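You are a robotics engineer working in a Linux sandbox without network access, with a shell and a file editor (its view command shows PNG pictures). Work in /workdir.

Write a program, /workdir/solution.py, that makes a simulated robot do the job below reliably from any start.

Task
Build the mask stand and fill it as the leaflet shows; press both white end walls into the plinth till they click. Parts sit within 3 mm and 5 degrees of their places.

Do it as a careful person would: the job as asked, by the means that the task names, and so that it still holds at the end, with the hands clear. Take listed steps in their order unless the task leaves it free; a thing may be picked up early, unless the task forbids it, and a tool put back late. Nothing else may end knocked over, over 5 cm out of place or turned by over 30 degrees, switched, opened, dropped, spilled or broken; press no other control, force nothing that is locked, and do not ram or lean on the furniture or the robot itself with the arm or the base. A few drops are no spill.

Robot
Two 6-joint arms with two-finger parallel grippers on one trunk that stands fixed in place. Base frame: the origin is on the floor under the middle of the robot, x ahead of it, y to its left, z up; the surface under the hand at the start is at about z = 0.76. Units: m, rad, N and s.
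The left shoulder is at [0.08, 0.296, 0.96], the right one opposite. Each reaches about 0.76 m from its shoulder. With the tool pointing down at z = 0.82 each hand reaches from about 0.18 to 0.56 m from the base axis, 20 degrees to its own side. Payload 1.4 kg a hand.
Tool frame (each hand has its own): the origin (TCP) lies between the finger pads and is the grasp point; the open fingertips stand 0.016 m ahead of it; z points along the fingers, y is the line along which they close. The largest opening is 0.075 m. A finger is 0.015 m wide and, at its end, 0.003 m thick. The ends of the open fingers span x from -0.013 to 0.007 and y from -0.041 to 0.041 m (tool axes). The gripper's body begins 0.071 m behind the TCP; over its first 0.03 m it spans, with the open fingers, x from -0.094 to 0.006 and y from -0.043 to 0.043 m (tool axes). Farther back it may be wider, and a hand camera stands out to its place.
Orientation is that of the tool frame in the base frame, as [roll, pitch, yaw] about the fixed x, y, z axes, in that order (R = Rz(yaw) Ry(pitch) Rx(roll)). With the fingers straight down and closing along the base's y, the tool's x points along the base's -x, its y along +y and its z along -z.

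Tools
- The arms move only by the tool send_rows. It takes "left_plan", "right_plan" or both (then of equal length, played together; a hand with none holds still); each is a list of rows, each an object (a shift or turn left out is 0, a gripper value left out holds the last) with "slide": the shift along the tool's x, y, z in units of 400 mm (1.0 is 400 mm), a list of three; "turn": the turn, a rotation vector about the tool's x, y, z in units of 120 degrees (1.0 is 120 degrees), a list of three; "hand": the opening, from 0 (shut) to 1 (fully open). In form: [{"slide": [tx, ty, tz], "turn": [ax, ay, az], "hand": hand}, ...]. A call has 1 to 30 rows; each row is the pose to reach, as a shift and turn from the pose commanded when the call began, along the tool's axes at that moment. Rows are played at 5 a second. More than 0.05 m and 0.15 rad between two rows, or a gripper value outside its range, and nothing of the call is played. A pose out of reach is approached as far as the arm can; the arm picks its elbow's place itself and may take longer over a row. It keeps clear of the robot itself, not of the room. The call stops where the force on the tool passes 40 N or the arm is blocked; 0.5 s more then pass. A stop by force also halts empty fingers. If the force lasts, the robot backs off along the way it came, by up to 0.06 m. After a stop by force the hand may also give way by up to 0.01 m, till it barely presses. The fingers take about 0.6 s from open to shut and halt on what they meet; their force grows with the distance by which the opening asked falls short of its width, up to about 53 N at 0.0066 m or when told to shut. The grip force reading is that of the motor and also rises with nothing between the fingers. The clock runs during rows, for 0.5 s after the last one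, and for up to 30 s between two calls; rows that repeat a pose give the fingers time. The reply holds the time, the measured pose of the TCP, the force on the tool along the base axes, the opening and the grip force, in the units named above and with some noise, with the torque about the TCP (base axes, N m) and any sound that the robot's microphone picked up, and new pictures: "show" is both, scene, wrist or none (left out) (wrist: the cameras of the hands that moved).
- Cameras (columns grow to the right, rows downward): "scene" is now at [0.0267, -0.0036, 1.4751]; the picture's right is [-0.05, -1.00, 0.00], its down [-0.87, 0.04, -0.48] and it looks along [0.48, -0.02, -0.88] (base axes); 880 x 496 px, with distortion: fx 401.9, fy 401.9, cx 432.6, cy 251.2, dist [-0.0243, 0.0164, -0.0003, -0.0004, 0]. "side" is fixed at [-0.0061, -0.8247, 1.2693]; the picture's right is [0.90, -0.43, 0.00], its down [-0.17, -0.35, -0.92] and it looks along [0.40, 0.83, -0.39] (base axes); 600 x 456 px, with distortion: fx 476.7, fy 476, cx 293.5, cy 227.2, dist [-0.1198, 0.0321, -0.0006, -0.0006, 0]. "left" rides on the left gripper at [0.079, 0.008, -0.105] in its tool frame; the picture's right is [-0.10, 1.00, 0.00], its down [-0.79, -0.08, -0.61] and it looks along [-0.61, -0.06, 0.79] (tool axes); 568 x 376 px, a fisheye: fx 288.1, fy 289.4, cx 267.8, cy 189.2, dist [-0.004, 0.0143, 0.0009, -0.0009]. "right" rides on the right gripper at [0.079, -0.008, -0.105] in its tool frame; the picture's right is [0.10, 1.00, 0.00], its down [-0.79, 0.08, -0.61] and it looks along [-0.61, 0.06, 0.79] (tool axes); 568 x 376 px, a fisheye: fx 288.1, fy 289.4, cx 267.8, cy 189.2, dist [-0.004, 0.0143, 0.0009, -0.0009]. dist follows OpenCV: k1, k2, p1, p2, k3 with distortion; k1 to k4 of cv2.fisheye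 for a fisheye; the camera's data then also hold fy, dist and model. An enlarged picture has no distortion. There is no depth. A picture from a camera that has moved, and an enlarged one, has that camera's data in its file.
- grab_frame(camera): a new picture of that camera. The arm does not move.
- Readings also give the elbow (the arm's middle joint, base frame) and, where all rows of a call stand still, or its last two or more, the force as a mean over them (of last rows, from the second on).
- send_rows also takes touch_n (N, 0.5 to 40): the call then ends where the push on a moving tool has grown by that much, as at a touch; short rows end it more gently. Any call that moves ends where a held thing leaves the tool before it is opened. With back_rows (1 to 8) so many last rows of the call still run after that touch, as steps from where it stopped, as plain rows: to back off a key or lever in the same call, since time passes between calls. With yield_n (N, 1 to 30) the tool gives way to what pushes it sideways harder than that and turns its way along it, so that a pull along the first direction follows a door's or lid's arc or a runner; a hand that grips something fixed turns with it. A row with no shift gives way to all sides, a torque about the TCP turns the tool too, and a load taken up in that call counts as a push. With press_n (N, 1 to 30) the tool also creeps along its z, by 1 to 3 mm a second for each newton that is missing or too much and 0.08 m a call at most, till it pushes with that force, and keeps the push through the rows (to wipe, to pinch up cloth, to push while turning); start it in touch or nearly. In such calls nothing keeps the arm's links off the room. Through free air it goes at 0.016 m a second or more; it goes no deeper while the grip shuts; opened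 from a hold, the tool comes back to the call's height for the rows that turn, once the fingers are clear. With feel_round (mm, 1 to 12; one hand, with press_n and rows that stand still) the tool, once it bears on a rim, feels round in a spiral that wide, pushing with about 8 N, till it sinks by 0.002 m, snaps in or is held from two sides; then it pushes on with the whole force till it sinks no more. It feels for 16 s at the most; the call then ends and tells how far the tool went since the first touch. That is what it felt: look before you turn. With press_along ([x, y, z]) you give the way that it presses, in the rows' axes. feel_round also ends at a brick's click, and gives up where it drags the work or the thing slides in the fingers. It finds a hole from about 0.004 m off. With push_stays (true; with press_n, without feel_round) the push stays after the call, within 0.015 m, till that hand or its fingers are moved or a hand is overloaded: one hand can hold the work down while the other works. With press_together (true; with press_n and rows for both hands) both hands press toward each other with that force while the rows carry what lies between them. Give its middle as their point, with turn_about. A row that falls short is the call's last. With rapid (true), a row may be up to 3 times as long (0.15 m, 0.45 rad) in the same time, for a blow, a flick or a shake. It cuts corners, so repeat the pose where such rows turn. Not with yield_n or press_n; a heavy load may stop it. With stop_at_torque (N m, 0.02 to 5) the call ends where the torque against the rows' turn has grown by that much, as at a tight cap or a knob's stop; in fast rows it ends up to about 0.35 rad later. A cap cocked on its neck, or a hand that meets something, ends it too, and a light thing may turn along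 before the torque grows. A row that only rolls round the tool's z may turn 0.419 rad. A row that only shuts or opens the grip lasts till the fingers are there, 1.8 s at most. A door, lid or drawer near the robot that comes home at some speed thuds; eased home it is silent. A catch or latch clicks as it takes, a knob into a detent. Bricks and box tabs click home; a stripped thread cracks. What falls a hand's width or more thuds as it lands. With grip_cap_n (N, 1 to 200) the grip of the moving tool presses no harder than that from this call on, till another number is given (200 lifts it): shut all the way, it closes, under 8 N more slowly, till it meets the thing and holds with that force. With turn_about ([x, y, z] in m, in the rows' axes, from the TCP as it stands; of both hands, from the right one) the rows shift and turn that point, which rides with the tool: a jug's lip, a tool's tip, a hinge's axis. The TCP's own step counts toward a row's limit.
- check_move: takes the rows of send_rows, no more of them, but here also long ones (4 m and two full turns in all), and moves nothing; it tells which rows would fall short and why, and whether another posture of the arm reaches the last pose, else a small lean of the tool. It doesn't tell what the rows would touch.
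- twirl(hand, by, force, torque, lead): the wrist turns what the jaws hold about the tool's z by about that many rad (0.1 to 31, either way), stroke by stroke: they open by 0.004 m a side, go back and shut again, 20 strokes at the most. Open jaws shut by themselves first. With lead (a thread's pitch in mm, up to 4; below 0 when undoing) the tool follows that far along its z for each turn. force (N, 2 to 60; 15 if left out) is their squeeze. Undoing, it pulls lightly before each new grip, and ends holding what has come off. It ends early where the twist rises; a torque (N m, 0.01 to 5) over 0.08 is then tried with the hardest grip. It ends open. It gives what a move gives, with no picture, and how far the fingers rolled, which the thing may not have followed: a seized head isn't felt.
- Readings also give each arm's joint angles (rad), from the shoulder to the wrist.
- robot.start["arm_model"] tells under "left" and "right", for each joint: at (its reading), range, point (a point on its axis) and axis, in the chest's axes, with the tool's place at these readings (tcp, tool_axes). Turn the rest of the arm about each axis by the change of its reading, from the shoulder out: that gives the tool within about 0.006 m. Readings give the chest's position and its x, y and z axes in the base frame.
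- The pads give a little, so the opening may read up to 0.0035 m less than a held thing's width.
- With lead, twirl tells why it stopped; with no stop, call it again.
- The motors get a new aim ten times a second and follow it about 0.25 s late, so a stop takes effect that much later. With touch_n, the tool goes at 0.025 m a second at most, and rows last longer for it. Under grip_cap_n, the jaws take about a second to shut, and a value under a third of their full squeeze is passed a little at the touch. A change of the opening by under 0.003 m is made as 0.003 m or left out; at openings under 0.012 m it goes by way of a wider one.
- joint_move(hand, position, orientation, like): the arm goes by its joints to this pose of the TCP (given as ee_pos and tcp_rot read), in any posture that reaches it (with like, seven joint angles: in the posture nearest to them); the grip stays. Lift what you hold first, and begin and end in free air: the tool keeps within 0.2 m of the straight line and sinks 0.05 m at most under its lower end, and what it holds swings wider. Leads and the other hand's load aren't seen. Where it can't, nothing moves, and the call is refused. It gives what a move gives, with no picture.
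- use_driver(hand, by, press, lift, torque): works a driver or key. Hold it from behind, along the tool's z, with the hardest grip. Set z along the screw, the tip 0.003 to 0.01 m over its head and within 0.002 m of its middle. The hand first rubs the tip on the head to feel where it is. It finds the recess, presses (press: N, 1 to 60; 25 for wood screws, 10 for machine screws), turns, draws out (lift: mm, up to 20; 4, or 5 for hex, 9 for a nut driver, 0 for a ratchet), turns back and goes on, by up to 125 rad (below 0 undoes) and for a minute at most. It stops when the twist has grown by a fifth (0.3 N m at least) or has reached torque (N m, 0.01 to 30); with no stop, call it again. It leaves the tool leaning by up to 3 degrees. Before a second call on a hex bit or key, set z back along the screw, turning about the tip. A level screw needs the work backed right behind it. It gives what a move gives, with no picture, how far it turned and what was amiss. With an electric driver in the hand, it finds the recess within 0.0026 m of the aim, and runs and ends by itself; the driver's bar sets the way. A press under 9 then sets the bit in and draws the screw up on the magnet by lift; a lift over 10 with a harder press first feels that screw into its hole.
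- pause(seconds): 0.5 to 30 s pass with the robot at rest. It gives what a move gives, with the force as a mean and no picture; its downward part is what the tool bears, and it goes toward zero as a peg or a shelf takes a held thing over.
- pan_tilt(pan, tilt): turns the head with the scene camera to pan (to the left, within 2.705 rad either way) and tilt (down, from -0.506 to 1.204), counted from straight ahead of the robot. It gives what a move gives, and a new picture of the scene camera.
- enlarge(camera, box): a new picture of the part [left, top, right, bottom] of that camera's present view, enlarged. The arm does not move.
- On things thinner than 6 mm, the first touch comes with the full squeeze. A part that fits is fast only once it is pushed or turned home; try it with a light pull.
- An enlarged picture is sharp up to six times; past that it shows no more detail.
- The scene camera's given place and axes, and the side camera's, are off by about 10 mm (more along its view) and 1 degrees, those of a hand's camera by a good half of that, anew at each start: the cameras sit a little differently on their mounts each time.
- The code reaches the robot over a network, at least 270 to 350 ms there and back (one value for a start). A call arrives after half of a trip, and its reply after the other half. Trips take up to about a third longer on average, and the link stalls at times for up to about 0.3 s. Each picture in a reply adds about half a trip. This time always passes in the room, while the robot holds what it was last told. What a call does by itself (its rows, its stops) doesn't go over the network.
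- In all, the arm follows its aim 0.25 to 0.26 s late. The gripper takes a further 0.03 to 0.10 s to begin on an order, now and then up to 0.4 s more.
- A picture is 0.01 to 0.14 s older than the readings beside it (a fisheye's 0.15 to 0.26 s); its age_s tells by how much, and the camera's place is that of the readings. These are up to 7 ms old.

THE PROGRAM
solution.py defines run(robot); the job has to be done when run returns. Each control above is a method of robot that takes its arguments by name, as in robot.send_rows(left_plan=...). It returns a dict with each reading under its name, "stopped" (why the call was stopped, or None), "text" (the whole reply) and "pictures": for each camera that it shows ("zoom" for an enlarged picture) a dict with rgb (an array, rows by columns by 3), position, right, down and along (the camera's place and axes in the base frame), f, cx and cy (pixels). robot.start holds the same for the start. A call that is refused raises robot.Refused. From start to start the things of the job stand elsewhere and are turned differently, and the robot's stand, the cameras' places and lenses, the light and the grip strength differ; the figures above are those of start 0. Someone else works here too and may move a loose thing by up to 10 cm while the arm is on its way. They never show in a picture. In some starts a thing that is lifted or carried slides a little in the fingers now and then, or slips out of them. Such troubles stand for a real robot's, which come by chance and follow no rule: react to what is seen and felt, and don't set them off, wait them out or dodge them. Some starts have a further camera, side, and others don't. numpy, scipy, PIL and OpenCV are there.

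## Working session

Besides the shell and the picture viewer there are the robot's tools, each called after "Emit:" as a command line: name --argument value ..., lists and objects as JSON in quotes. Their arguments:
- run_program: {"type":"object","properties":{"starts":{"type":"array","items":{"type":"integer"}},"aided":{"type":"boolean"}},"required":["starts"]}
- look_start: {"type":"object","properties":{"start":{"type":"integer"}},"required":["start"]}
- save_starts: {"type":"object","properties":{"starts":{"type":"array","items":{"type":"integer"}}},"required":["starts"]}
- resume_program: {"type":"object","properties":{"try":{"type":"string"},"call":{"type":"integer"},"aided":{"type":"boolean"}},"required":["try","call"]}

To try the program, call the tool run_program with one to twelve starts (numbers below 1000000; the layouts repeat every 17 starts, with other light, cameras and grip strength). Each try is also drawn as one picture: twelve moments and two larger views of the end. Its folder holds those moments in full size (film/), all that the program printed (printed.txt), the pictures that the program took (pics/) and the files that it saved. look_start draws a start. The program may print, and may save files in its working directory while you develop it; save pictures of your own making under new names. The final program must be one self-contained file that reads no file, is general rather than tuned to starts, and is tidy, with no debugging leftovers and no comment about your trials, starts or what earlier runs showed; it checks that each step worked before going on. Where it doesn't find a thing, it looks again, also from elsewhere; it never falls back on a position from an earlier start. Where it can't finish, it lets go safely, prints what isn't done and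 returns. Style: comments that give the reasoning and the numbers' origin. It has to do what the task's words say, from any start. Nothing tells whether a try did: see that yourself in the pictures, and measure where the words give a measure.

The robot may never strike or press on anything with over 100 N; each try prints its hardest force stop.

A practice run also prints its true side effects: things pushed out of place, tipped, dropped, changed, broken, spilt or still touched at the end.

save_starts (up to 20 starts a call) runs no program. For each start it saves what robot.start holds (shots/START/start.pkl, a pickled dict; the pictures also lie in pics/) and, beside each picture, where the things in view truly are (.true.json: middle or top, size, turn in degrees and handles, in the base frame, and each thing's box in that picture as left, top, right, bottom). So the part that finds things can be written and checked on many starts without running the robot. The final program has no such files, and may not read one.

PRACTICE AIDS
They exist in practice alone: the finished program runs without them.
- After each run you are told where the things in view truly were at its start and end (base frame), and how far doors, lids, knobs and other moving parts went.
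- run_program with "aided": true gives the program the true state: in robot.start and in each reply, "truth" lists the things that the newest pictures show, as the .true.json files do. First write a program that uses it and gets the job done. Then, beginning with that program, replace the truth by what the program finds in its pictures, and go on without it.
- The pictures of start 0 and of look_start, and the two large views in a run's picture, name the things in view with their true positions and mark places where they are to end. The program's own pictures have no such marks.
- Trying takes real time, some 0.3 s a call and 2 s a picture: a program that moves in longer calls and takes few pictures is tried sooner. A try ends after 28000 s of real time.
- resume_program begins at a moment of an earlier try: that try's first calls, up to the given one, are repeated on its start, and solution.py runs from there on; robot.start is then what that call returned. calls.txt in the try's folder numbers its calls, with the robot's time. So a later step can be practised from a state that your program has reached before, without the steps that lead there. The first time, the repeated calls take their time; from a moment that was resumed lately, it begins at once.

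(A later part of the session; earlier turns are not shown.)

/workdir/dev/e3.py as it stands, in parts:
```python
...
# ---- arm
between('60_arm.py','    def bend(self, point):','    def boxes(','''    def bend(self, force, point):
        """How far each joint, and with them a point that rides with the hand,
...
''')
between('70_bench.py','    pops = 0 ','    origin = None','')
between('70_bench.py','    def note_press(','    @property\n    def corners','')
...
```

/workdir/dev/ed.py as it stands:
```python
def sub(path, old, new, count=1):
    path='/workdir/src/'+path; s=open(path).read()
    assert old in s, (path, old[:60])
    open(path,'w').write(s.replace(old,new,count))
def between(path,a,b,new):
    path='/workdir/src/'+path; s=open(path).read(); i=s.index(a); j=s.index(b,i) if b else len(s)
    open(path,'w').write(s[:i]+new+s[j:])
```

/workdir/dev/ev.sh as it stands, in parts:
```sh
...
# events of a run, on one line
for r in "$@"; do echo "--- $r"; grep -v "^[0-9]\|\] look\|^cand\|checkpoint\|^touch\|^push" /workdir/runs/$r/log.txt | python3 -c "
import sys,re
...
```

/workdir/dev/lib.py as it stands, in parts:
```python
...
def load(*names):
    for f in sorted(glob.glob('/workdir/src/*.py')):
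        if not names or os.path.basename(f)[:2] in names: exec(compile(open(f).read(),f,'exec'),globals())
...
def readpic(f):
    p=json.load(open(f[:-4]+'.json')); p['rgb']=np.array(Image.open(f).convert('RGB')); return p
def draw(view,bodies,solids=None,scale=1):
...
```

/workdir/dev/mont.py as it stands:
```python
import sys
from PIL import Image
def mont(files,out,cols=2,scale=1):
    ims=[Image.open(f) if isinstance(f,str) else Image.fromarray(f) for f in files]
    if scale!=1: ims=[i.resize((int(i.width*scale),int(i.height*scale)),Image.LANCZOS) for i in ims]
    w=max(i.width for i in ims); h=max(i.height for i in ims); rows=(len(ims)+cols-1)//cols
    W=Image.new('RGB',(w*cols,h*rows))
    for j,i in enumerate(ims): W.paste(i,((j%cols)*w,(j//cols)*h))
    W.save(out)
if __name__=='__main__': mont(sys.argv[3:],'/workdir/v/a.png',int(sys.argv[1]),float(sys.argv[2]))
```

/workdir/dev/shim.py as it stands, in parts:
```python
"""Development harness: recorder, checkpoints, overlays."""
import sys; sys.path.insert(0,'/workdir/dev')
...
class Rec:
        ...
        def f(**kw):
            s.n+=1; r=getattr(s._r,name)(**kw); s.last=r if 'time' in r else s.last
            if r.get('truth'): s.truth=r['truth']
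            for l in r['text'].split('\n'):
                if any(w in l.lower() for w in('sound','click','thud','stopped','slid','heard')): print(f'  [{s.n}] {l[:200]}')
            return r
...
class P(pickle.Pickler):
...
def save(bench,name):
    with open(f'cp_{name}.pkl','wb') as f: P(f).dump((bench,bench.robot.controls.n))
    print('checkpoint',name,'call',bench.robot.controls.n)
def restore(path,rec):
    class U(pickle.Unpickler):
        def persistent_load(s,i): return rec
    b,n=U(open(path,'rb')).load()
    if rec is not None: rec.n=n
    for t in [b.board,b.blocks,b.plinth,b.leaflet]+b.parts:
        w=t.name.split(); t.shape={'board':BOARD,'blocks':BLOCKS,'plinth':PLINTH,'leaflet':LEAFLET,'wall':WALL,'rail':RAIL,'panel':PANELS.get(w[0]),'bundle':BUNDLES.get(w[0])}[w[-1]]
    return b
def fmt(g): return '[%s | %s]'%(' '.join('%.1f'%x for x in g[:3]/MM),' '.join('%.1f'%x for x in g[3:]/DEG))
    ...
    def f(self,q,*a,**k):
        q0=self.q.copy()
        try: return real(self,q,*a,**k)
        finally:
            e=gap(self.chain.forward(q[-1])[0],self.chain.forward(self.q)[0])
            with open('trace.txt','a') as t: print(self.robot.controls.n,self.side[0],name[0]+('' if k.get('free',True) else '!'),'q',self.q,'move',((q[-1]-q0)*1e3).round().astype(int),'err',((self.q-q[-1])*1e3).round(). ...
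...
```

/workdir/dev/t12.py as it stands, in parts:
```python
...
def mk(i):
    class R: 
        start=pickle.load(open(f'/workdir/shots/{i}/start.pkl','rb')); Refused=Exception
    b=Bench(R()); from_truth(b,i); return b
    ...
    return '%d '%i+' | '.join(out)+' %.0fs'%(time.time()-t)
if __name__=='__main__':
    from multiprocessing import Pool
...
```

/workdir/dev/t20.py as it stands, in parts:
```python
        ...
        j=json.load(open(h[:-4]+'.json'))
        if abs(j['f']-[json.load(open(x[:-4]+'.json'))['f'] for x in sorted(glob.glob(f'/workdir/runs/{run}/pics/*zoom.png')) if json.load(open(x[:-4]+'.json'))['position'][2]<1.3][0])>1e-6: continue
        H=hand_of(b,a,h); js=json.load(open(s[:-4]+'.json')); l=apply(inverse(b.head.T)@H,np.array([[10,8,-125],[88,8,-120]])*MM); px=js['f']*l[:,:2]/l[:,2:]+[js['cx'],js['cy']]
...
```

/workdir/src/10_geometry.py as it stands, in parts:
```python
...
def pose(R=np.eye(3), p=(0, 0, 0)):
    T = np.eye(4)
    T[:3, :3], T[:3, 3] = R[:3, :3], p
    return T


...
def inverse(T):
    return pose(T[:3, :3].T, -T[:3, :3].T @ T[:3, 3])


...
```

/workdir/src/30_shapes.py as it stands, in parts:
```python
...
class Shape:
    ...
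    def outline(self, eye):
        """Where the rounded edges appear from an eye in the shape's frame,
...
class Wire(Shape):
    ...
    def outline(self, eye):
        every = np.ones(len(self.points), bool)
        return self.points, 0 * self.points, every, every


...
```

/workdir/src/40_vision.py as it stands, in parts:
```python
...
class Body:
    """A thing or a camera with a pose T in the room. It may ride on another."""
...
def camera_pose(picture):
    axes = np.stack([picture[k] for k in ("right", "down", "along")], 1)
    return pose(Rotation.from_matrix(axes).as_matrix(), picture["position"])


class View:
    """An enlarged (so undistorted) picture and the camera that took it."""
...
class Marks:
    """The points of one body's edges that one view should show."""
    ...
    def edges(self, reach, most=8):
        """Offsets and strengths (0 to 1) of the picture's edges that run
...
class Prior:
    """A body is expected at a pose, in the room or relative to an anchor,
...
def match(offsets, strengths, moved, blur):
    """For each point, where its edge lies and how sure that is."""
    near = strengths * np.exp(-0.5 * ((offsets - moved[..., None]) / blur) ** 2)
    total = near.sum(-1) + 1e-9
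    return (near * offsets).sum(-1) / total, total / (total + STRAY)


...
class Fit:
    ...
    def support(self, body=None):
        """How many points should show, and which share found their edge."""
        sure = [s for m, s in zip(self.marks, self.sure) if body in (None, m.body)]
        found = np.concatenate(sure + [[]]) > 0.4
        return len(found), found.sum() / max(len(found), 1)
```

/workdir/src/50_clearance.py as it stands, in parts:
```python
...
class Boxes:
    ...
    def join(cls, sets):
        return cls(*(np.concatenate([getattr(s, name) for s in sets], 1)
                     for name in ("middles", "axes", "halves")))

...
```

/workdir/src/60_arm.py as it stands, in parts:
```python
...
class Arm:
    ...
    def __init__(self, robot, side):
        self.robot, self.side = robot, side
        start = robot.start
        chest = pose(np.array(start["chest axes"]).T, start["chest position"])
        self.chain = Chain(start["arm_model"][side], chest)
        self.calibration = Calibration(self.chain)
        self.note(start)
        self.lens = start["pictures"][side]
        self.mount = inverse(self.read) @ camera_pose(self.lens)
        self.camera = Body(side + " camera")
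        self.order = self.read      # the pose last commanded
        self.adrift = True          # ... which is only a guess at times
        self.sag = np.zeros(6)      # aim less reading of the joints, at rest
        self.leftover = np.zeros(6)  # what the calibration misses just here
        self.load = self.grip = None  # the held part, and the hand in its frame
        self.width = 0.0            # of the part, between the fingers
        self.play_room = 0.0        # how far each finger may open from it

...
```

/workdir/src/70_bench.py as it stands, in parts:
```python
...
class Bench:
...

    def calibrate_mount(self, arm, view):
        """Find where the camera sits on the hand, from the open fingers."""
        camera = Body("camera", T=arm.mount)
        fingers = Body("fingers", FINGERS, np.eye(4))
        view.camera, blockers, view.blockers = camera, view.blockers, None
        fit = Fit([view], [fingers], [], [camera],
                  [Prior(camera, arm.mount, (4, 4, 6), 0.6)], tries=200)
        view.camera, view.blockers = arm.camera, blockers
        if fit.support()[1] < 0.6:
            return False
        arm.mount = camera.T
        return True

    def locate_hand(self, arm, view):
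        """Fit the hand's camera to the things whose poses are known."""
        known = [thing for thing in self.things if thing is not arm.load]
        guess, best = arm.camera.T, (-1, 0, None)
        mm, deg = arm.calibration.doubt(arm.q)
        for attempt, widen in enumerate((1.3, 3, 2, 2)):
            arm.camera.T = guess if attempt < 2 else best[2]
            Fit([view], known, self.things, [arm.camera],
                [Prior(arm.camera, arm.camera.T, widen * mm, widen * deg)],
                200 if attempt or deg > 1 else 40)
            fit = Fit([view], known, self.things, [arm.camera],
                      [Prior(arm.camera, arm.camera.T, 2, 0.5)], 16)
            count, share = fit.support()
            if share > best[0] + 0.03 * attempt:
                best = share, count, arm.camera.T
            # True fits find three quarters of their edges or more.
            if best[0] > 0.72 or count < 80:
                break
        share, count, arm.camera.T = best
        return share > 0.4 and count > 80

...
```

Emit:
resume_program --try "041_start68" --call 92

```text
start 68: the program ran to its end; ended at 297 s after 12 calls; force stops 0; side effects: ms end0 is still touched; picture: runs/042_start68/film.png
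truly, at the start (base frame, m): green panel middle [0.25, 0.218, 0.794], turned -90.0 degrees; orange panel middle [0.305, 0.217, 0.8], turned -90.0 degrees; blue panel middle [0.36, 0.217, 0.806], turned -90.0 degrees; yellow mask bundle middle [0.453, 0.19, 0.813], turned -103.0 degrees; blue mask bundle middle [0.566, 0.182, 0.776], turned -90.0 degrees; header rail middle [0.511, -0.326, 0.793], turned -16.0 degrees; grooved end wall middle [0.305, -0.21, 0.836], turned -90.0 degrees; grooved end wall middle [0.321, -0.294, 0.836], turned -87.0 degrees; mask stand plinth middle [0.325, -0.03, 0.782], turned -90.0 degrees; grey parts board middle [0.365, -0.02, 0.773], turned -90.0 degrees; wet wipe pack middle [0.284, 0.488, 0.785], turned -40.0 degrees; wet wipe pack middle [0.452, 0.509, 0.836], turned -7.0 degrees; travel wipe sachet middle [0.303, 0.538, 0.815], turned -78.0 degrees; wet wipe pack middle [0.364, 0.559, 0.785], turned -37.0 degrees; wet wipe pack middle [0.558, 0.462, 0.785], turned -4.0 degrees; wet wipe pack middle [0.542, 0.565, 0.876], turned -88.0 degrees
truly, at the end (base frame, m): green panel middle [0.25, 0.218, 0.794], turned -90.0 degrees; orange panel middle [0.305, 0.217, 0.8], turned -90.0 degrees; blue panel middle [0.36, 0.217, 0.806], turned -90.0 degrees; yellow mask bundle middle [0.453, 0.19, 0.813], turned -103.0 degrees; blue mask bundle middle [0.566, 0.182, 0.776], turned -90.0 degrees; header rail middle [0.511, -0.326, 0.793], turned -16.0 degrees; grooved end wall middle [0.325, 0.069, 0.844], turned -90.0 degrees; grooved end wall middle [0.325, -0.127, 0.848], turned -90.0 degrees; mask stand plinth middle [0.325, -0.03, 0.783], turned -90.0 degrees; grey parts board middle [0.365, -0.02, 0.773], turned -90.0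 degrees; kitchen scale tare button middle [0.504, -0.555, 0.779], slid to -0.0 (shut 0.0, open 0.002); mask stand leaflet middle [0.706, -0.037, 0.893], turned -91.0 degrees; kitchen scale middle [0.59, -0.5, 0.769], turned -90.0 degrees; packing card middle [0.45, -0.71, 0.76], turned -86.0 degrees; wet wipe pack middle [0.284, 0.488, 0.785], turned -40.0 degrees
truly, parts that move: kitchen scale tare button slides from 0 (shut) to 2 (open) mm: -0 at the start, -0 to -0 on the way, -0 at the end
lever [ 0.    4.03  2.73 -3.14 -3.33  0.08] [[-2.58 -1.54  0.03 -1.54  0.03 -2.06]
 [ 3.02  2.06  3.05  1.54  3.11  2.06]]
6 [-0.1, 0.8, 1.5] [0.03, -0.04, 0.02] [-1.0 -1.5 -4.5 | -0.2 0.6 -0.1] [  0.   7.   7. -10. -10.  -1.] 0.0
12 [-0.7, 1.4, 4.5] [-0.02, -0.03, 0.02] [-1.4 -2.7 -12.0 | -0.3 1.2 -0.1] [ -1.  20.  18. -28. -19.  -2.] 0.0
20 [2.2, -0.6, 14.0] [0.02, 0.02, -0.02] [-1.7 -3.2 -12.6 | -0.3 1.3 -0.1] [  0.  22.  18. -29. -20.  -0.] 0.0
28 [0.7, 0.4, 19.6] [0.01, -0.02, 0.02] [-1.9 -3.2 -13.3 | -0.4 1.5 -0.1] [ -1.  24.  18. -29. -23.  -2.] 0.0
36 [-1.0, 2.3, 27.1] [-0.04, -0.07, -0.04] [-2.6 -3.2 -15.9 | -0.1 1.8 -0.2] [  1.  30.  20. -30. -24.  -2.] 0.0
42 [-0.5, 1.5, 30.5] [-0.04, -0.09, -0.05] [-3.6 -1.7 -19.2 | 0.3 2.3 -0.1] [ -1.  37.  26. -31. -26.  -3.] 0.0
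  [60] heard: snap
48 [1.9, 1.9, 36.3] [-0.11, -0.09, -0.07] [-2.1 -0.8 -20.8 | 0.1 2.5 -0.0] [ -8.  40.  27. -35. -30.  -9.] 0.0
time: 296.4
left_ee_pos: [0.3185, 0.0725, 0.9089]
left_tcp_rot: [-3.115, -0.007, 1.592]
left_contact_force: [1.9, 1.9, 36.3]
left_mean force: [1.25, 1.25, 37.2]
left_ft_torque: [-0.11, -0.09, -0.07]
left_gripper_width: 0.0
left_grip_force: 35.2
left_joint angles: [0.803, 0.445, 0.0, 1.564, 1.157, 1.557, -0.749]
left_elbow: [0.1531, 0.2041, 1.1981]
right_ee_pos: [0.2833, -0.4485, 1.0264]
right_tcp_rot: [3.089, 0.208, 2.47]
right_contact_force: [0.4, -0.6, -0.2]
right_mean force: [0.73, 0.09, 0.47]
right_ft_torque: [0.04, 0.02, 0.02]
right_gripper_width: 0.0376
right_grip_force: 0.0
right_joint
```

```bash
cd /workdir/runs/042_start68; ls pics film | tail -32 | tr '\n' ' '; python3 ../../dev/mont.py 2 0.7 $(ls pics/*zoom.png | tail -4)
```

```text
film: 00_0s.png 01_15s.png 02_63s.png 03_82s.png 04_103s.png 05_118s.png 06_146s.png 07_170s.png 08_208s.png 09_234s.png 10_278s.png 11_297s.png  pics: 122_zoom.json 122_zoom.png 123_zoom.json 123_zoom.png 129_zoom.json 129_zoom.png 130_zoom.json 130_zoom.png 
```

View /workdir/v/a.png

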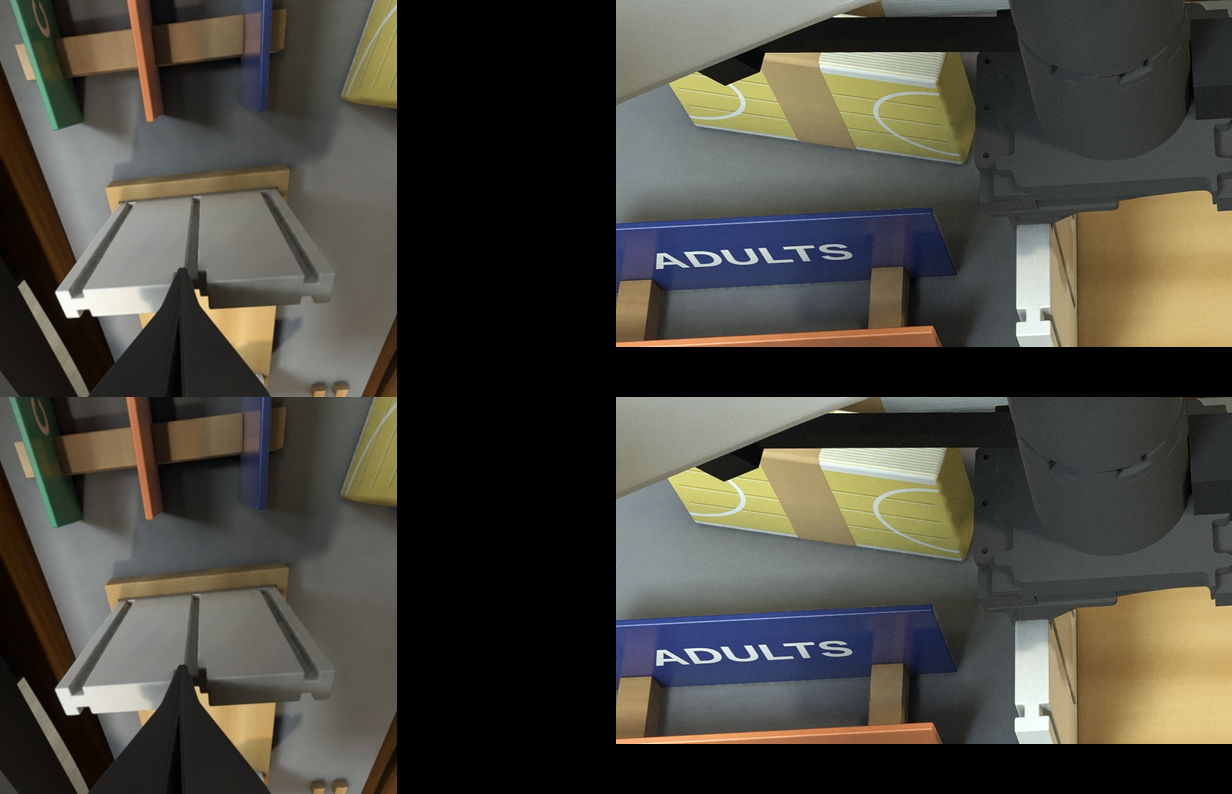

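```bash
cd /workdir/dev; cat lib.py | head -60; cat > t40.py <<'EOF'
from shim import *
import glob
for r in sorted(glob.glob('/workdir/runs/041_*')):
    cp=sorted(glob.glob(r+'/cp_*.pkl'))[0]; b=restore(cp,None)
    s=''
    for a in b.arms:
        st=b.robot.start; p=st['pictures'][a.side]
        read=pose(Rotation.from_euler('xyz',st[a.side+'_tcp_rot']).as_matrix(),st[a.side+'_ee_pos'])
        m=inverse(read)@camera_pose(p)
        s+=' %s %s'%(a.side[0],fmt(gap(m,a.mount)))
    print(r[-7:],s)
EOF
python3 t40.py
```

```text
import pickle,glob,json,sys,os,time
from PIL import Image
def load(*names):
    for f in sorted(glob.glob('/workdir/src/*.py')):
        if not names or os.path.basename(f)[:2] in names: exec(compile(open(f).read(),f,'exec'),globals())
def campose(p): return pose(Rotation.from_matrix(np.stack([p['right'],p['down'],p['along']],1)).as_matrix(),p['position'])
def readpic(f):
    p=json.load(open(f[:-4]+'.json')); p['rgb']=np.array(Image.open(f).convert('RGB')); return p
def draw(view,bodies,solids=None,scale=1):
    im=cv2.resize(view.rgb.astype(np.uint8),None,fx=scale,fy=scale,interpolation=cv2.INTER_CUBIC)
    placed=[(b.shape,b.T) for b in (solids or bodies)]
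    for b in bodies:
        m=Marks(view,b,placed)
        if not len(m): continue
        o,s=m.edges(3); sure=match(o,s,np.zeros(len(m)),1.0)[1]
        for p,k in zip(m.pixels,sure):
            cv2.circle(im,tuple((((p+0.5)*scale-0.5)*16).astype(int)),int(14),(0,255,0) if k>0.4 else (255,0,0),-1,cv2.LINE_AA,4)
    return im
from mont import mont
start68  l [-9.0 -2.6 1.2 | -0.6 -0.3 -0.2] r [-5.8 -1.7 2.0 | 0.1 0.8 0.1]
start72  l [2.7 -0.0 -5.6 | -0.2 0.9 0.5] r [-4.9 -1.1 6.1 | 0.2 1.0 -0.2]
start73  l [-4.6 -1.0 3.2 | -0.3 0.8 0.5] r [-8.0 0.2 0.5 | -0.2 0.8 -0.1]
start76  l [-10.6 1.1 8.0 | -0.1 1.6 -0.0] r [-9.1 -1.7 9.4 | 0.5 0.8 -0.4]
start77  l [1.2 -1.2 1.5 | 0.1 1.1 0.2] r [7.0 -0.3 -5.9 | -0.1 1.0 -0.0]
start79  l [-11.9 -1.5 14.8 | 0.4 0.5 0.1] r [2.9 1.1 -6.0 | 0.0 1.0 -0.3]
start80  l [0.0 0.0 0.0 | 0.0 0.0 0.0] r [3.7 -4.6 -3.2 | -0.1 1.1 0.4]
start83  l [-1.8 -1.6 -3.2 | -0.1 0.7 0.4] r [2.7 1.0 -3.0 | 0.1 1.2 -0.1]
start84  l [-5.0 3.3 5.4 | 0.3 1.3 -0.5] r [-3.9 0.2 2.5 | 0.2 1.2 0.3]
```

```bash
cd /workdir/dev; cat > t41.py <<'EOF'
from shim import *
import glob
ims=[]
for r in sys.argv[1:]:
    r='/workdir/runs/'+r
    cp=sorted(glob.glob(r+'/cp_*.pkl'))[0]; b=restore(cp,None)
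    zs=[f for f in sorted(glob.glob(r+'/pics/*zoom.png'))][:8]
    for a in b.arms:
        fs=[f for f in zs if json.load(open(f[:-4]+'.json')).get('camera','').startswith(a.side) or a.side in json.dumps(json.load(open(f[:-4]+'.json')))]
        if not fs:
            fs=[f for f in zs if (np.array(json.load(open(f[:-4]+'.json'))['position'])[2]<1.3)]
            fs=fs[:1] if a is b.left else fs[-1:]
        v=View(readpic(fs[0]),Body('c',T=a.mount))
        im=draw(v,[Body('f',FINGERS,np.eye(4))],[]) if 0 else None
        m=Marks(v,Body('f',FINGERS,np.eye(4)),[])
        im=np.ascontiguousarray((255*(v.rgb/255)**.6).astype(np.uint8))
        o,s=m.edges(3); sure=match(o,s,np.zeros(len(m)),1.0)[1]
        for p,k in zip(m.pixels,sure): cv2.circle(im,tuple((p*16).astype(int)),14,(0,255,0) if k>0.4 else (255,0,0),-1,cv2.LINE_AA,4)
        ims.append(im[230:]); print(r[-7:],a.side,fs[0][-12:],im.shape,(sure>.4).mean())
Image.fromarray(np.vstack([np.hstack(ims[i:i+2]) for i in range(0,len(ims),2)])).save('/workdir/v/a.png')
EOF
cat ../runs/041_start68/pics/008_zoom.json; python3 t41.py 041_start68 041_start79 041_start80
```

```text
{"position": [0.0259, -0.0048, 1.4746], "right": [-0.0669, -0.9978, 0.0], "down": [-0.877, 0.0588, -0.4769], "along": [0.4759, -0.0319, -0.8789], "f": 391.9, "cx": 432.2, "cy": 251.7, "age_s": 0.036}start68 left 014_zoom.png (568, 568, 3) 0.6125
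start68 right 008_zoom.png (497, 880, 3) 0.125
start79 left 009_zoom.png (568, 568, 3) 0.9487179487179487
start79 right 001_zoom.png (497, 880, 3) 0.025
start80 left 013_zoom.png (568, 568, 3) 0.0375
start80 right 007_zoom.png (497, 880, 3) 0.0625Traceback (most recent call last):
  File "/workdir/dev/t41.py", line 20, in <module>
    Image.fromarray(np.vstack([np.hstack(ims[i:i+2]) for i in range(0,len(ims),2)])).save('/workdir/v/a.png')
                               ~~~~~~~~~^^^^^^^^^^^^
    return _nx.concatenate(arrs, 1, dtype=dtype, casting=casting)
           ~~~~~~~~~~~~~~~^^^^^^^^^^^^^^^^^^^^^^^^^^^^^^^^^^^^^^^
ValueError: all the input array dimensions except for the concatenation axis must match exactly, but along dimension 0, the array at index 0 has size 338 and the array at index 1 has size 267
```

View /workdir/v/a.png

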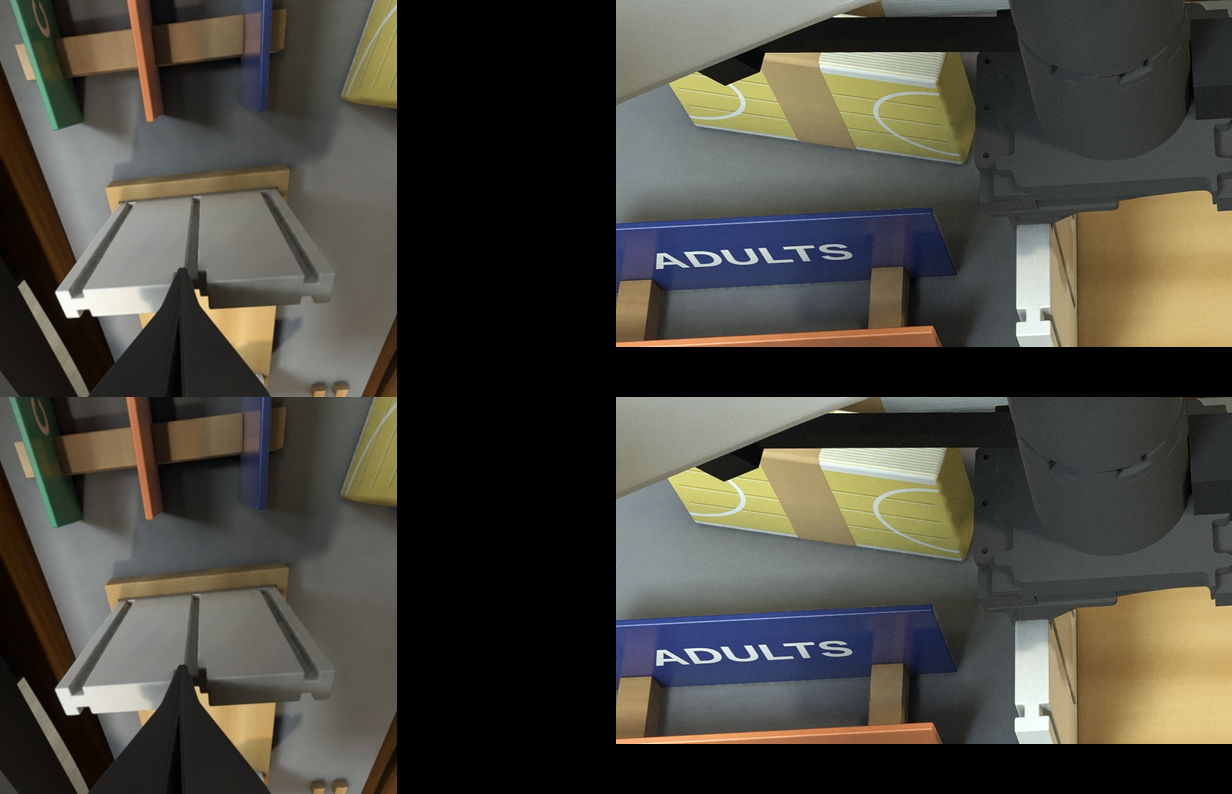

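```bash
cd /workdir/dev; cat > t41.py <<'EOF'
from shim import *
import glob
def handpics(r):
    out={'left':[],'right':[]}; last=None
    for f in sorted(glob.glob(r+'/pics/*zoom.png'))[:12]:
        j=json.load(open(f[:-4]+'.json'))
        if j['position'][2]>1.3: 
            if out['right']: break
            continue
        pos=np.array(j['position'])
        out.setdefault('all',[]).append(f)
    return out['all']
if __name__=='__main__':
  ims=[]
  for r in sys.argv[1:]:
    r='/workdir/runs/'+r
    cp=sorted(glob.glob(r+'/cp_*.pkl'))[0]; b=restore(cp,None)
    fs=handpics(r)[:8]; n=sum(1 for l in open(r+'/log.txt').read().split('checkpoint')[0].split('\n') if ' l f q' in l)-1
    for a,f in ((b.left,fs[0]),(b.right,fs[n])):
        v=View(readpic(f),Body('c',T=a.mount))
        m=Marks(v,Body('f',FINGERS,np.eye(4)),[])
        im=np.ascontiguousarray((255*(v.rgb/255)**.6).astype(np.uint8))
        o,s=m.edges(3); sure=match(o,s,np.zeros(len(m)),1.0)[1]
        for p,k in zip(m.pixels,sure): cv2.circle(im,tuple((p*16).astype(int)),14,(0,255,0) if k>0.4 else (255,0,0),-1,cv2.LINE_AA,4)
        ims.append(im[230:]); print(r[-7:],a.side,f[-12:],im.shape,(sure>.4).mean())
  Image.fromarray(np.vstack([np.hstack(ims[i:i+2]) for i in range(0,len(ims),2)])).save('/workdir/v/a.png')
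EOF
python3 t41.py 041_start68 041_start79 041_start80
```

```text
start68 left 014_zoom.png (568, 568, 3) 0.6125
start68 right 022_zoom.png (568, 568, 3) 0.875
start79 left 009_zoom.png (568, 568, 3) 0.9487179487179487
start79 right 010_zoom.png (568, 568, 3) 0.0625
start80 left 013_zoom.png (568, 568, 3) 0.0375
start80 right 027_zoom.png (568, 568, 3) 0.875
```

View /workdir/v/a.png

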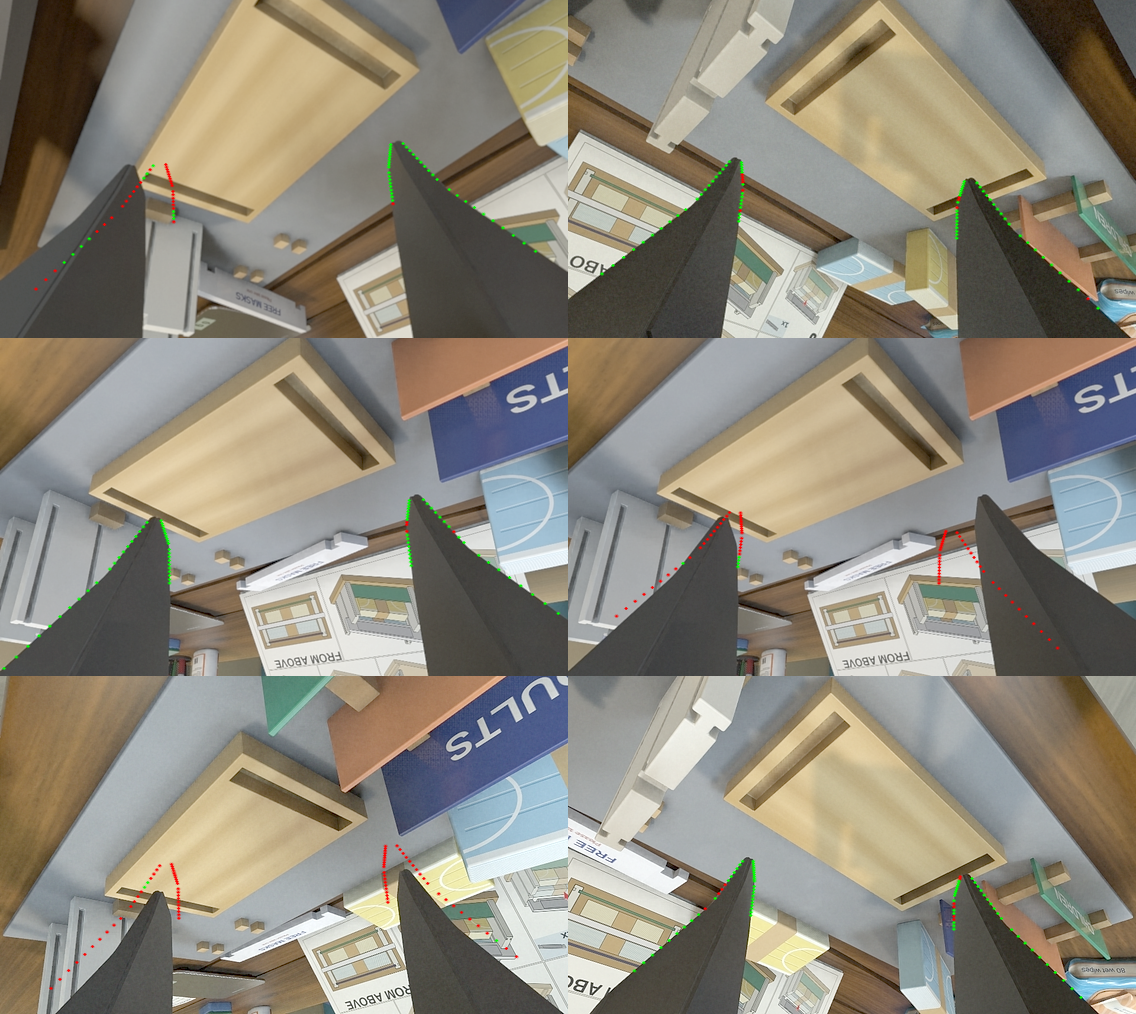

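```bash
cd /workdir/dev; cat > /tmp/e2.py <<'EOF'
from ed import *
between('70_bench.py','    def calibrate_mount','    def locate_hand','''    def calibrate_mount(self, arm, view):
        """Find where the camera sits on the hand, from the open fingers. It
        may be 15 mm off its given place, and 25 mm along its view. The best
        find so far is kept; a true one matches over 80 % of the outline."""
        view.camera, view.blockers = Body("camera"), None
        camera, fingers = view.camera, Body("fingers", FINGERS, np.eye(4))
        for offset in product((-9, 0, 9), (-9, 0, 9), range(-21, 22, 7)):
            camera.T = arm.given_mount @ at(*np.array(offset) * MM)
            Fit([view], [fingers], [], [camera], [Prior(camera, camera.T, 3, 0.6)], 30)
            share = Fit([view], [fingers], [], [camera],
                        [Prior(camera, arm.given_mount, (6, 6, 10), 0.6)], 0).support()[1]
            if share > arm.mount_match:
                arm.mount_match, arm.mount = share, camera.T
        return arm.mount_match > 0.8

''')
sub('60_arm.py','''        self.lens = start["pictures"][side]
        self.mount = inverse(self.read) @ camera_pose(self.lens)
''','''        self.given_mount = inverse(self.read) @ camera_pose(start["pictures"][side])
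        self.mount, self.mount_match = self.given_mount, 0.0
''')
EOF
python3 -c "
import sys; sys.path.insert(0,'/workdir/dev'); exec(open('/tmp/e2.py').read())"; grep -n "arm.lens\|\.lens" ../src/*.py; cat > t42.py <<'EOF'
from t12 import *
import glob
def job(r):
    fs=[f for f in sorted(glob.glob(r+'/pics/*zoom.png'))[:14] if json.load(open(f[:-4]+'.json'))['position'][2]<1.3]
    b=mk(0); s=r.split('/')[-1]
    for a,sg in ((b.left,-1),(b.right,1)):
        f=next((f for f in fs if json.load(open(f[:-4]+'.json'))['along'][1]*sg>.1),None)
        if f is None: continue
        t=time.time(); b.calibrate_mount(a,View(readpic(f),None))
        s+='  %s %.2f %s %.1fs'%(a.side[0],a.mount_match,fmt(gap(np.eye(4),inverse(a.given_mount)@a.mount)),time.time()-t)
    return s
if __name__=='__main__':
    runs={}
    for r in sorted(glob.glob('/workdir/runs/*')):
        if os.path.exists(r+'/log.txt') and glob.glob(r+'/cp_01*.pkl')+glob.glob(r+'/cp_02*.pkl') and '\n== t=' in open(r+'/log.txt').read()[:9000]: runs[r.split('start')[1]]=r
    from multiprocessing import Pool
    print('\n'.join(Pool(2).map(job,runs.values())))
EOF
python3 t42.py
```

```text
../src/70_bench.py:41:        self.lens = robot.start["pictures"]["scene"]
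../src/70_bench.py:42:        self.head = Body("scene camera", T=camera_pose(self.lens))
../src/70_bench.py:135:        lens = self.lens
../src/85_survey.py:52:            bench.lens = reply["pictures"]["scene"]
../src/85_survey.py:53:            bench.head.T = camera_pose(bench.lens)
023_start36  l 0.97 [-4.3 0.8 3.7 | 1.2 -0.1 -0.3] 0.9s  r 0.86 [6.6 4.1 -2.5 | 1.2 0.2 0.2] 0.8s
026_start38  l 0.94 [3.6 1.8 5.2 | 0.9 0.0 -0.2] 0.9s  r 0.96 [-0.5 4.6 5.3 | 1.1 0.2 0.4] 0.8s
023_start40  l 0.91 [-1.1 -2.4 5.7 | 1.3 -0.1 0.0] 0.9s  r 0.96 [0.9 2.2 7.1 | 1.6 0.0 -0.1] 0.9s
026_start41  l 0.88 [-0.9 5.6 10.8 | 1.4 0.3 0.7] 0.9s  r 0.93 [-5.9 0.2 6.1 | 0.8 -0.3 -0.3] 0.9s
033_start35  l 1.00 [-0.9 1.1 1.0 | 1.4 -0.3 0.1] 0.9s  r 0.99 [2.5 -1.8 1.5 | 1.2 -0.1 -0.1] 0.9s
026_start43  l 0.96 [-1.8 -1.2 -0.4 | 0.5 0.1 0.4] 1.0s  r 0.93 [-2.9 -11.6 5.5 | 1.0 -0.6 -0.3] 0.9s
032_start44  l 0.91 [1.2 -3.1 0.6 | 0.9 -0.2 -0.7] 0.9s  r 0.97 [-0.6 3.1 -9.4 | 1.1 0.2 0.5] 1.0s
026_start48  l 0.99 [-10.9 7.1 -0.7 | 1.3 -0.3 0.2] 0.9s  r 0.81 [1.0 -2.5 -6.2 | 1.7 -0.1 0.2] 0.9s
027_start54  l 0.95 [-1.5 0.0 4.3 | 1.0 -0.2 0.0] 0.9s  r 0.91 [0.3 -7.6 6.7 | 1.2 -0.4 -0.4] 0.8s
039_start55  l 0.96 [-2.9 -3.6 -1.7 | 1.2 -0.4 -0.2] 0.9s  r 0.89 [-6.6 1.4 -5.7 | 0.9 -0.0 -0.2] 0.9s
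033_start57  l 0.95 [0.3 -3.7 2.6 | 1.4 -0.2 -0.0] 0.8s  r 0.95 [3.3 5.6 -5.2 | 1.2 -0.1 0.3] 0.9s
032_start59  l 0.99 [-2.3 2.9 -0.0 | 1.0 -0.1 -0.2] 0.9s  r 0.95 [-5.4 -5.2 1.7 | 0.9 -0.2 0.2] 0.9s
039_start60  l 0.96 [-2.2 -0.4 4.4 | 1.2 0.2 0.4] 0.8s  r 0.97 [2.0 5.9 2.2 | 1.0 -0.0 -0.0] 0.8s
039_start62  l 0.91 [-0.1 -3.8 7.8 | 1.1 -0.1 -0.1] 0.9s  r 0.99 [3.2 -2.4 2.0 | 1.5 0.2 -0.6] 0.9s
039_start66  l 0.99 [-2.7 -2.2 4.3 | 0.6 -0.3 -0.0] 0.8s  r 0.91 [-2.6 4.3 10.5 | 1.5 -0.2 0.3] 0.9s
034_start17  l 0.91 [-0.6 0.1 4.0 | 0.8 -0.2 -0.2] 0.9s  r 0.90 [-3.2 -4.6 6.8 | 1.5 0.0 -0.2] 0.9s
034_start22  l 0.94 [-0.9 -0.3 -2.7 | 0.6 0.1 -0.1] 0.9s  r 0.91 [2.4 -0.1 6.6 | 1.1 0.1 0.1] 0.9s
034_start29  l 0.96 [3.7 -0.6 3.8 | 1.6 -0.1 -0.5] 0.8s  r 0.88 [-0.9 -0.4 -6.9 | 1.0 0.1 0.6] 0.8s
034_start30  l 0.91 [6.4 -0.6 3.0 | 0.5 0.2 -0.0] 0.8s  r 0.84 [0.2 1.3 2.0 | 0.9 -0.1 -0.1] 0.7s
034_start32  l 0.94 [6.8 0.0 9.0 | 0.8 -0.1 -0.4] 0.9s  r 0.95 [-0.0 0.9 3.2 | 1.3 -0.2 0.5] 0.8s
041_start68  l 0.93 [3.6 5.7 22.6 | 1.2 0.2 -0.1] 0.9s  r 0.88 [-2.5 3.3 5.1 | 0.9 -0.0 0.1] 0.9s
041_start72  l 0.99 [-0.7 1.9 -6.1 | 1.0 -0.2 0.4] 0.8s  r 0.93 [-2.7 -0.4 7.5 | 1.1 0.1 -0.0] 0.8s
041_start73  l 0.90 [-1.4 2.0 5.1 | 0.9 -0.1 0.5] 0.8s  r 0.96 [-1.3 5.6 4.7 | 0.9 0.4 0.3] 0.8s
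041_start76  l 0.90 [2.1 3.2 12.1 | 1.7 -0.1 -0.1] 0.9s  r 0.97 [-2.5 0.9 12.7 | 0.9 -0.1 -0.5] 0.9s
041_start77  l 0.95 [-1.5 -1.2 0.5 | 1.1 -0.2 0.0] 0.8s  r 0.95 [-0.3 -1.8 -9.3 | 1.1 0.2 0.3] 0.8s
041_start79  l 0.95 [-1.0 0.7 19.0 | 0.6 -0.5 -0.3] 0.8s  r 1.00 [0.3 1.3 -6.7 | 1.1 0.2 -0.2] 0.8s
041_start80  l 0.99 [-2.6 -8.4 12.2 | 1.0 0.5 0.4] 0.9s  r 0.88 [-4.4 -1.8 -5.3 | 1.2 0.0 0.5] 0.9s
041_start83  l 0.97 [-2.0 3.0 -1.9 | 0.7 -0.1 0.3] 0.9s  r 0.95 [1.3 -0.8 -4.5 | 1.2 0.0 0.0] 0.9s
041_start84  l 0.96 [3.4 0.6 7.4 | 1.3 -0.1 -0.6] 0.8s  r 0.96 [-0.8 1.3 4.0 | 1.2 -0.2 0.2] 0.8s
```

```bash
cd /workdir/runs/041_start77; grep -v "^[0-9]" log.txt | awk '/== t=311/{f=1} /== t=722/{exit} f' | cut -c1-200 | grep -v "^cand" ; grep "^cand plinth" log.txt | head -12; ls o1[5-9]* o2[0-3]*
```

```text
== t=311 ['blue panel']
plan blue panel 3.7
  [115] look l d[4.3 0.1 3.3 | -1.1 1.3 0.4] all:1778/0.90 bluepan:347/0.95  0.9s
  [117] look l d[2.0 -0.2 -0.2 | 0.1 -0.0 -0.4] all:515/0.75 bluepan:90/0.99  0.5s
  [123] look l d[-0.6 0.8 0.6 | 0.0 -0.5 0.1] all:1659/0.82 bluepan:364/0.89  grip[0.6 1.7 2.1 | 0.3 -0.1 -0.1] sd[0.1 0.1 0.1 | 0.1 0.1 0.1] 1.1s
drop 0.03
  [127] look l d[-2.7 1.4 -2.3 | 0.8 -0.4 0.1] all:2226/0.89 plinth:273/0.95 bluepan:325/0.93  grip[-0.2 -0.1 6.3 | -2.0 0.0 -0.1] sd[0.1 0.1 0.2 | 0.1 0.0 0.1] 1.0s
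  [130] look l d[0.5 0.2 -0.5 | 0.0 0.0 0.0] all:2238/0.88 plinth:273/0.95 bluepan:319/0.95  grip[0.0 0.0 -0.0 | 0.0 0.0 0.0] sd[0.1 0.1 0.1 | 0.1 0.0 0.1] 1.0s
dip [ 4.26 -5.64  0.86  4.93 -5.7  -4.08]
  [136] look l d[0.6 0.5 0.9 | -0.0 -0.0 0.1] all:2190/0.87 plinth:268/0.93 bluepan:295/0.96  grip[-0.1 0.4 0.1 | -0.2 0.0 -0.1] sd[0.1 0.1 0.1 | 0.1 0.0 0.1] 1.1s
in [ 3.17 -4.52  1.39  3.69 -4.56 -2.49]
  [139] look l d[-0.9 -1.4 -0.0 | 0.1 -0.0 -0.0] all:2217/0.88 plinth:266/0.95 bluepan:319/0.93  grip[0.0 -0.4 -0.1 | 0.1 -0.0 0.1] sd[0.2 0.1 0.2 | 0.1 0.1 0.1] 1.1s
  [142] heard: pop
dip [ 5.39 -5.77  2.57  6.45 -5.86 -3.23]
  [145] look l d[1.5 2.1 -0.7 | -0.2 0.1 -0.1] all:2231/0.87 plinth:266/0.91 bluepan:297/0.94  grip[0.0 0.7 0.2 | -0.5 0.0 -0.0] sd[0.1 0.1 0.2 | 0.1 0.1 0.1] 1.0s
in [ 4.54 -3.44  1.    5.89 -3.49 -2.98]
  [148] look l d[-0.3 -0.7 0.7 | 0.2 -0.2 0.3] all:2218/0.88 plinth:260/0.93 bluepan:314/0.96  grip[-0.0 -0.6 -0.1 | 0.2 -0.0 0.0] sd[0.2 0.1 0.2 | 0.1 0.1 0.1] 1.0s
  [152] heard: pop
dip [ -0.1   -0.75 -15.11   0.04  -0.75 -15.  ]
  [155] look l d[-2.3 1.0 0.0 | -0.1 -0.6 -1.0] all:2161/0.76 plinth:281/0.91 bluepan:265/0.95  grip[-0.2 0.2 -0.6 | 0.8 -0.1 -0.2] sd[0.1 0.2 0.2 | 0.1 0.1 0.1] 2.3s
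in [ -3.63  -1.79 -13.08  -0.8   -1.83 -15.27]
  [158] look l d[-0.4 0.8 -0.1 | 0.0 -0.2 -0.3] all:1972/0.80 plinth:268/0.90 bluepan:198/0.95  grip[-0.2 1.6 -0.1 | -0.2 -0.2 -0.3] sd[0.1 0.2 0.2 | 0.1 0.1 0.1] 1.0s
stage 44 2.8 [ 0.54 -1.72 76.89  0.31 -1.73 76.14]
  [161] look l d[0.1 -4.0 -3.3 | 0.3 -0.2 1.2] all:1660/0.74 plinth:278/0.91 bluepan:128/0.96  grip[-0.3 0.0 -2.6 | -0.8 -0.1 0.2] sd[0.6 2.1 0.8 | 0.6 0.1 0.5] 0.9s
stage 16 2.1 [ 2.43 -4.16 45.94 -0.76 -4.19 47.65]
  [164] look l d[-0.0 1.3 1.3 | 0.1 0.1 -0.4] all:1736/0.74 plinth:296/0.86 bluepan:134/0.96  grip[1.3 -0.1 0.5 | 1.7 0.2 0.8] sd[0.5 2.1 0.7 | 0.5 0.1 0.3] 1.9s
stage -2 5.4 [-3.12 -3.09 37.89  1.62 -3.26 31.42]
  [167] look l d[1.3 0.8 0.5 | -0.1 -0.1 -0.1] all:1765/0.70 plinth:299/0.89 bluepan:135/0.95  grip[0.6 -0.0 -0.9 | 0.5 -0.1 0.3] sd[0.5 2.1 0.7 | 0.5 0.1 0.3] 0.9s
stage -5 5.7 [-1.99 -3.98 34.36  1.12 -4.07 29.51]
seat blue panel 229 0.75 [ 0.75  0.21  8.16 -2.34  1.2   0.01]
trouble the blue panel does not sit in its place
checkpoint 177 call 177
== t=484 ['blue panel']
stale plinth 309 0.44983818770226536
plan orange panel 2.5
  [182] look l d[3.5 -1.3 0.2 | -0.5 1.0 0.2] all:1813/0.70 orangep:425/0.72  2.3s
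  [184] look l d[-1.5 2.2 2.5 | 0.2 0.0 0.1] all:667/0.79 orangep:118/0.93  1.9s
  [190] look l d[1.0 -1.9 -1.9 | -0.1 -0.2 -0.0] all:1582/0.69 orangep:379/0.74  grip[0.8 -0.9 3.1 | 0.1 -0.0 -0.0] sd[0.1 0.1 0.2 | 0.1 0.1 0.1] 2.3s
drop 0
  [194] look l d[0.6 -1.7 -1.3 | -0.1 -0.1 0.3] all:2200/0.66 plinth:228/0.52 orangep:341/0.91  grip[-0.3 0.5 -4.9 | 0.1 0.1 -0.3] sd[0.1 0.1 0.2 | 0.1 0.1 0.1] 2.3s
  [197] look l d[0.5 0.2 0.5 | 0.2 -0.1 0.1] all:2175/0.62 plinth:228/0.51 orangep:343/0.91  grip[-0.1 -0.2 -0.7 | 0.1 -0.0 -0.0] sd[0.1 0.1 0.2 | 0.1 0.1 0.1] 2.4s
dip [ -0.62  -0.8  -14.75  -0.47  -0.8  -14.46]
  [206] look l d[0.3 2.0 -2.3 | -0.6 0.1 -0.5] all:2085/0.56 plinth:229/0.51 orangep:303/0.92  grip[0.0 1.2 0.6 | -0.2 0.1 -0.1] sd[0.1 0.1 0.2 | 0.1 0.1 0.1] 2.5s
in [ -1.94   0.08 -13.4   -0.34   0.06 -14.63]
  [209] look l d[-4.1 5.1 0.7 | 0.7 -1.1 0.6] all:1480/0.54 plinth:206/0.95 orangep:247/0.79  grip[-1.0 0.6 -4.3 | -1.0 -0.5 -0.7] sd[0.2 0.3 0.2 | 0.2 0.1 0.1] 2.0s
stage 64 0.0 [-3.78  3.2  63.12 -0.08  3.1  68.14]
  [212] look l d[1.8 10.1 1.1 | -0.1 0.7 1.0] all:1261/0.45 plinth:210/0.93 orangep:277/0.68  grip[1.7 -4.5 0.0 | 1.1 0.8 1.8] sd[0.3 0.2 0.5 | 0.3 0.1 0.2] 1.9s
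stage 38 0.6 [-3.8  18.49 39.46 -0.81 18.47 39.79]
  [215] look l d[-1.9 0.5 1.8 | -0.2 -0.1 -0.8] all:1370/0.35 plinth:220/0.92 orangep:269/0.56  grip[0.1 -2.1 -4.0 | 2.6 0.6 1.1] sd[0.4 0.2 0.6 | 0.4 0.1 0.2] 1.9s
stage 11 8.2 [-7.08 15.81 27.84  6.27 15.28 23.16]
  [218] look l d[2.4 0.3 -0.7 | -0.2 0.3 0.4] all:1242/0.33 plinth:205/0.23 orangep:169/0.79  grip[-0.0 0.1 1.2 | -1.3 -0.3 -0.5] sd[0.7 0.7 1.2 | 0.7 0.1 0.5] 1.6s
  [220] look l d[-2.4 -2.2 1.5 | 0.1 -0.0 0.1] all:1281/0.38 plinth:209/0.25 orangep:166/0.92  grip[0.6 15.2 -3.4 | -2.1 0.3 -1.4] sd[0.8 0.8 1.3 | 0.7 0.1 0.5] 1.8s
stage -8 27.7 [11.74 -4.12 15.61  4.43 -4.59 26.67]
trouble the orange panel jams
checkpoint 225 call 225
== t=623 ['blue panel']
stale plinth 351 0.4444444444444444
drop 0.03
  [232] look l d[-0.9 -2.3 0.7 | -0.2 -0.4 -0.5] all:2359/0.67 plinth:196/0.88 orangep:340/0.85  grip[-1.8 -9.2 16.0 | 0.9 -1.2 -0.6] sd[0.1 0.1 0.2 | 0.1 0.1 0.1] 2.7s
  [235] look l d[0.4 -0.8 0.4 | 0.2 0.1 0.1] all:2356/0.69 plinth:212/0.91 orangep:343/0.87  grip[0.0 -0.8 -0.1 | 0.1 0.0 0.1] sd[0.1 0.1 0.2 | 0.1 0.1 0.0] 1.1s
dip [  0.05   0.64 -13.86   0.09   0.64 -13.09]
  [241] look l d[0.6 -0.0 -0.3 | 0.2 0.2 0.1] all:2337/0.67 plinth:204/0.93 orangep:310/0.95  grip[0.1 0.1 0.2 | -0.0 0.0 0.0] sd[0.1 0.1 0.2 | 0.1 0.1 0.1] 2.6s
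in [  1.56  -0.23 -12.28   1.14  -0.24 -11.05]
  [244] look l d[0.3 0.6 1.8 | 0.6 0.1 0.2] all:1924/0.64 plinth:188/0.93 orangep:224/0.92  grip[0.5 0.2 0.7 | 0.4 0.3 -0.2] sd[0.1 0.2 0.2 | 0.1 0.1 0.1] 2.0s
stage 36 0.0 [ 2.05 -0.01 62.18  0.64 -0.02 63.58]
  [247] look l d[-1.4 -11.0 -6.8 | 1.6 -0.2 -0.2] all:1392/0.65 plinth:186/0.93 orangep:179/0.85  grip[-0.3 0.7 -12.0 | 3.4 -0.1 1.0] sd[0.3 2.0 0.4 | 0.3 0.1 0.2] 0.9s
stage 5 4.0 [ -3.3  -10.65  47.08  -1.15 -10.73  42.05]
  [250] look l d[-2.8 -1.8 -2.5 | 1.3 -0.2 -1.3] all:1278/0.66 plinth:176/0.93 orangep:146/0.93  grip[-0.8 -0.1 -4.5 | 1.7 -0.2 -0.9] sd[0.8 2.1 1.3 | 0.8 0.2 0.5] 0.9s
stage -4 8.6 [-3.65 -8.14 39.78 -1.34 -8.26 33.58]
  [253] look l d[0.7 0.4 -0.4 | 0.1 -0.0 0.2] all:1202/0.66 plinth:174/0.94 orangep:134/0.92  grip[0.1 0.0 0.0 | -0.9 -0.1 -0.3] sd[0.8 2.1 1.3 | 0.8 0.2 0.5] 0.9s
stage -9 10.9 [-1.78 -7.58 32.52 -1.85 -7.59 30.77]
seat orange panel 220 0.98 [ 3.86 -0.02 10.53  0.67 -0.01  0.37]
trouble the orange panel does not sit in its place
checkpoint 263 call 263
cand plinth 106 0.92 189 0.96 [ 422.37 -116.1   770.51]
cand plinth 307 0.50 70 0.71 [ 426.05 -118.32  770.52]
cand plinth 354 0.49 78 0.63 [ 421.39 -126.83  770.51]
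cand plinth 346 0.47 61 0.64 [ 422.3  -126.89  770.51]
cand plinth 405 0.47 22 0.40 [ 401.37 -137.51  770.52]
cand plinth 270 0.55 -7 0.33 [ 404.1  -138.45  770.5 ]
cand plinth 254 0.24 -42 0.10 [ 673.95 -573.48  770.5 ]
cand plinth 245 0.42 -5 0.52 [ 382.07 -128.95  770.5 ]
cand plinth 315 0.13 8 0.59 [ 408.4  -163.61  770.51]
cand plinth 122 0.12 -47 0.00 [ 735.02 -372.46  770.5 ]
cand plinth 218 0.10 -71 0.28 [ 683.82 -610.15  770.48]
cand plinth 151 0.19 -34 0.00 [ 700.82 -358.62  770.5 ]
o155.jpg
o158.jpg
o161.jpg
o164.jpg
o167.jpg
o182.jpg
o184.jpg
o190.jpg
o194.jpg
o197.jpg
o206.jpg
o209.jpg
o212.jpg
o215.jpg
o218.jpg
o220.jpg
o232.jpg
o235.jpg
```

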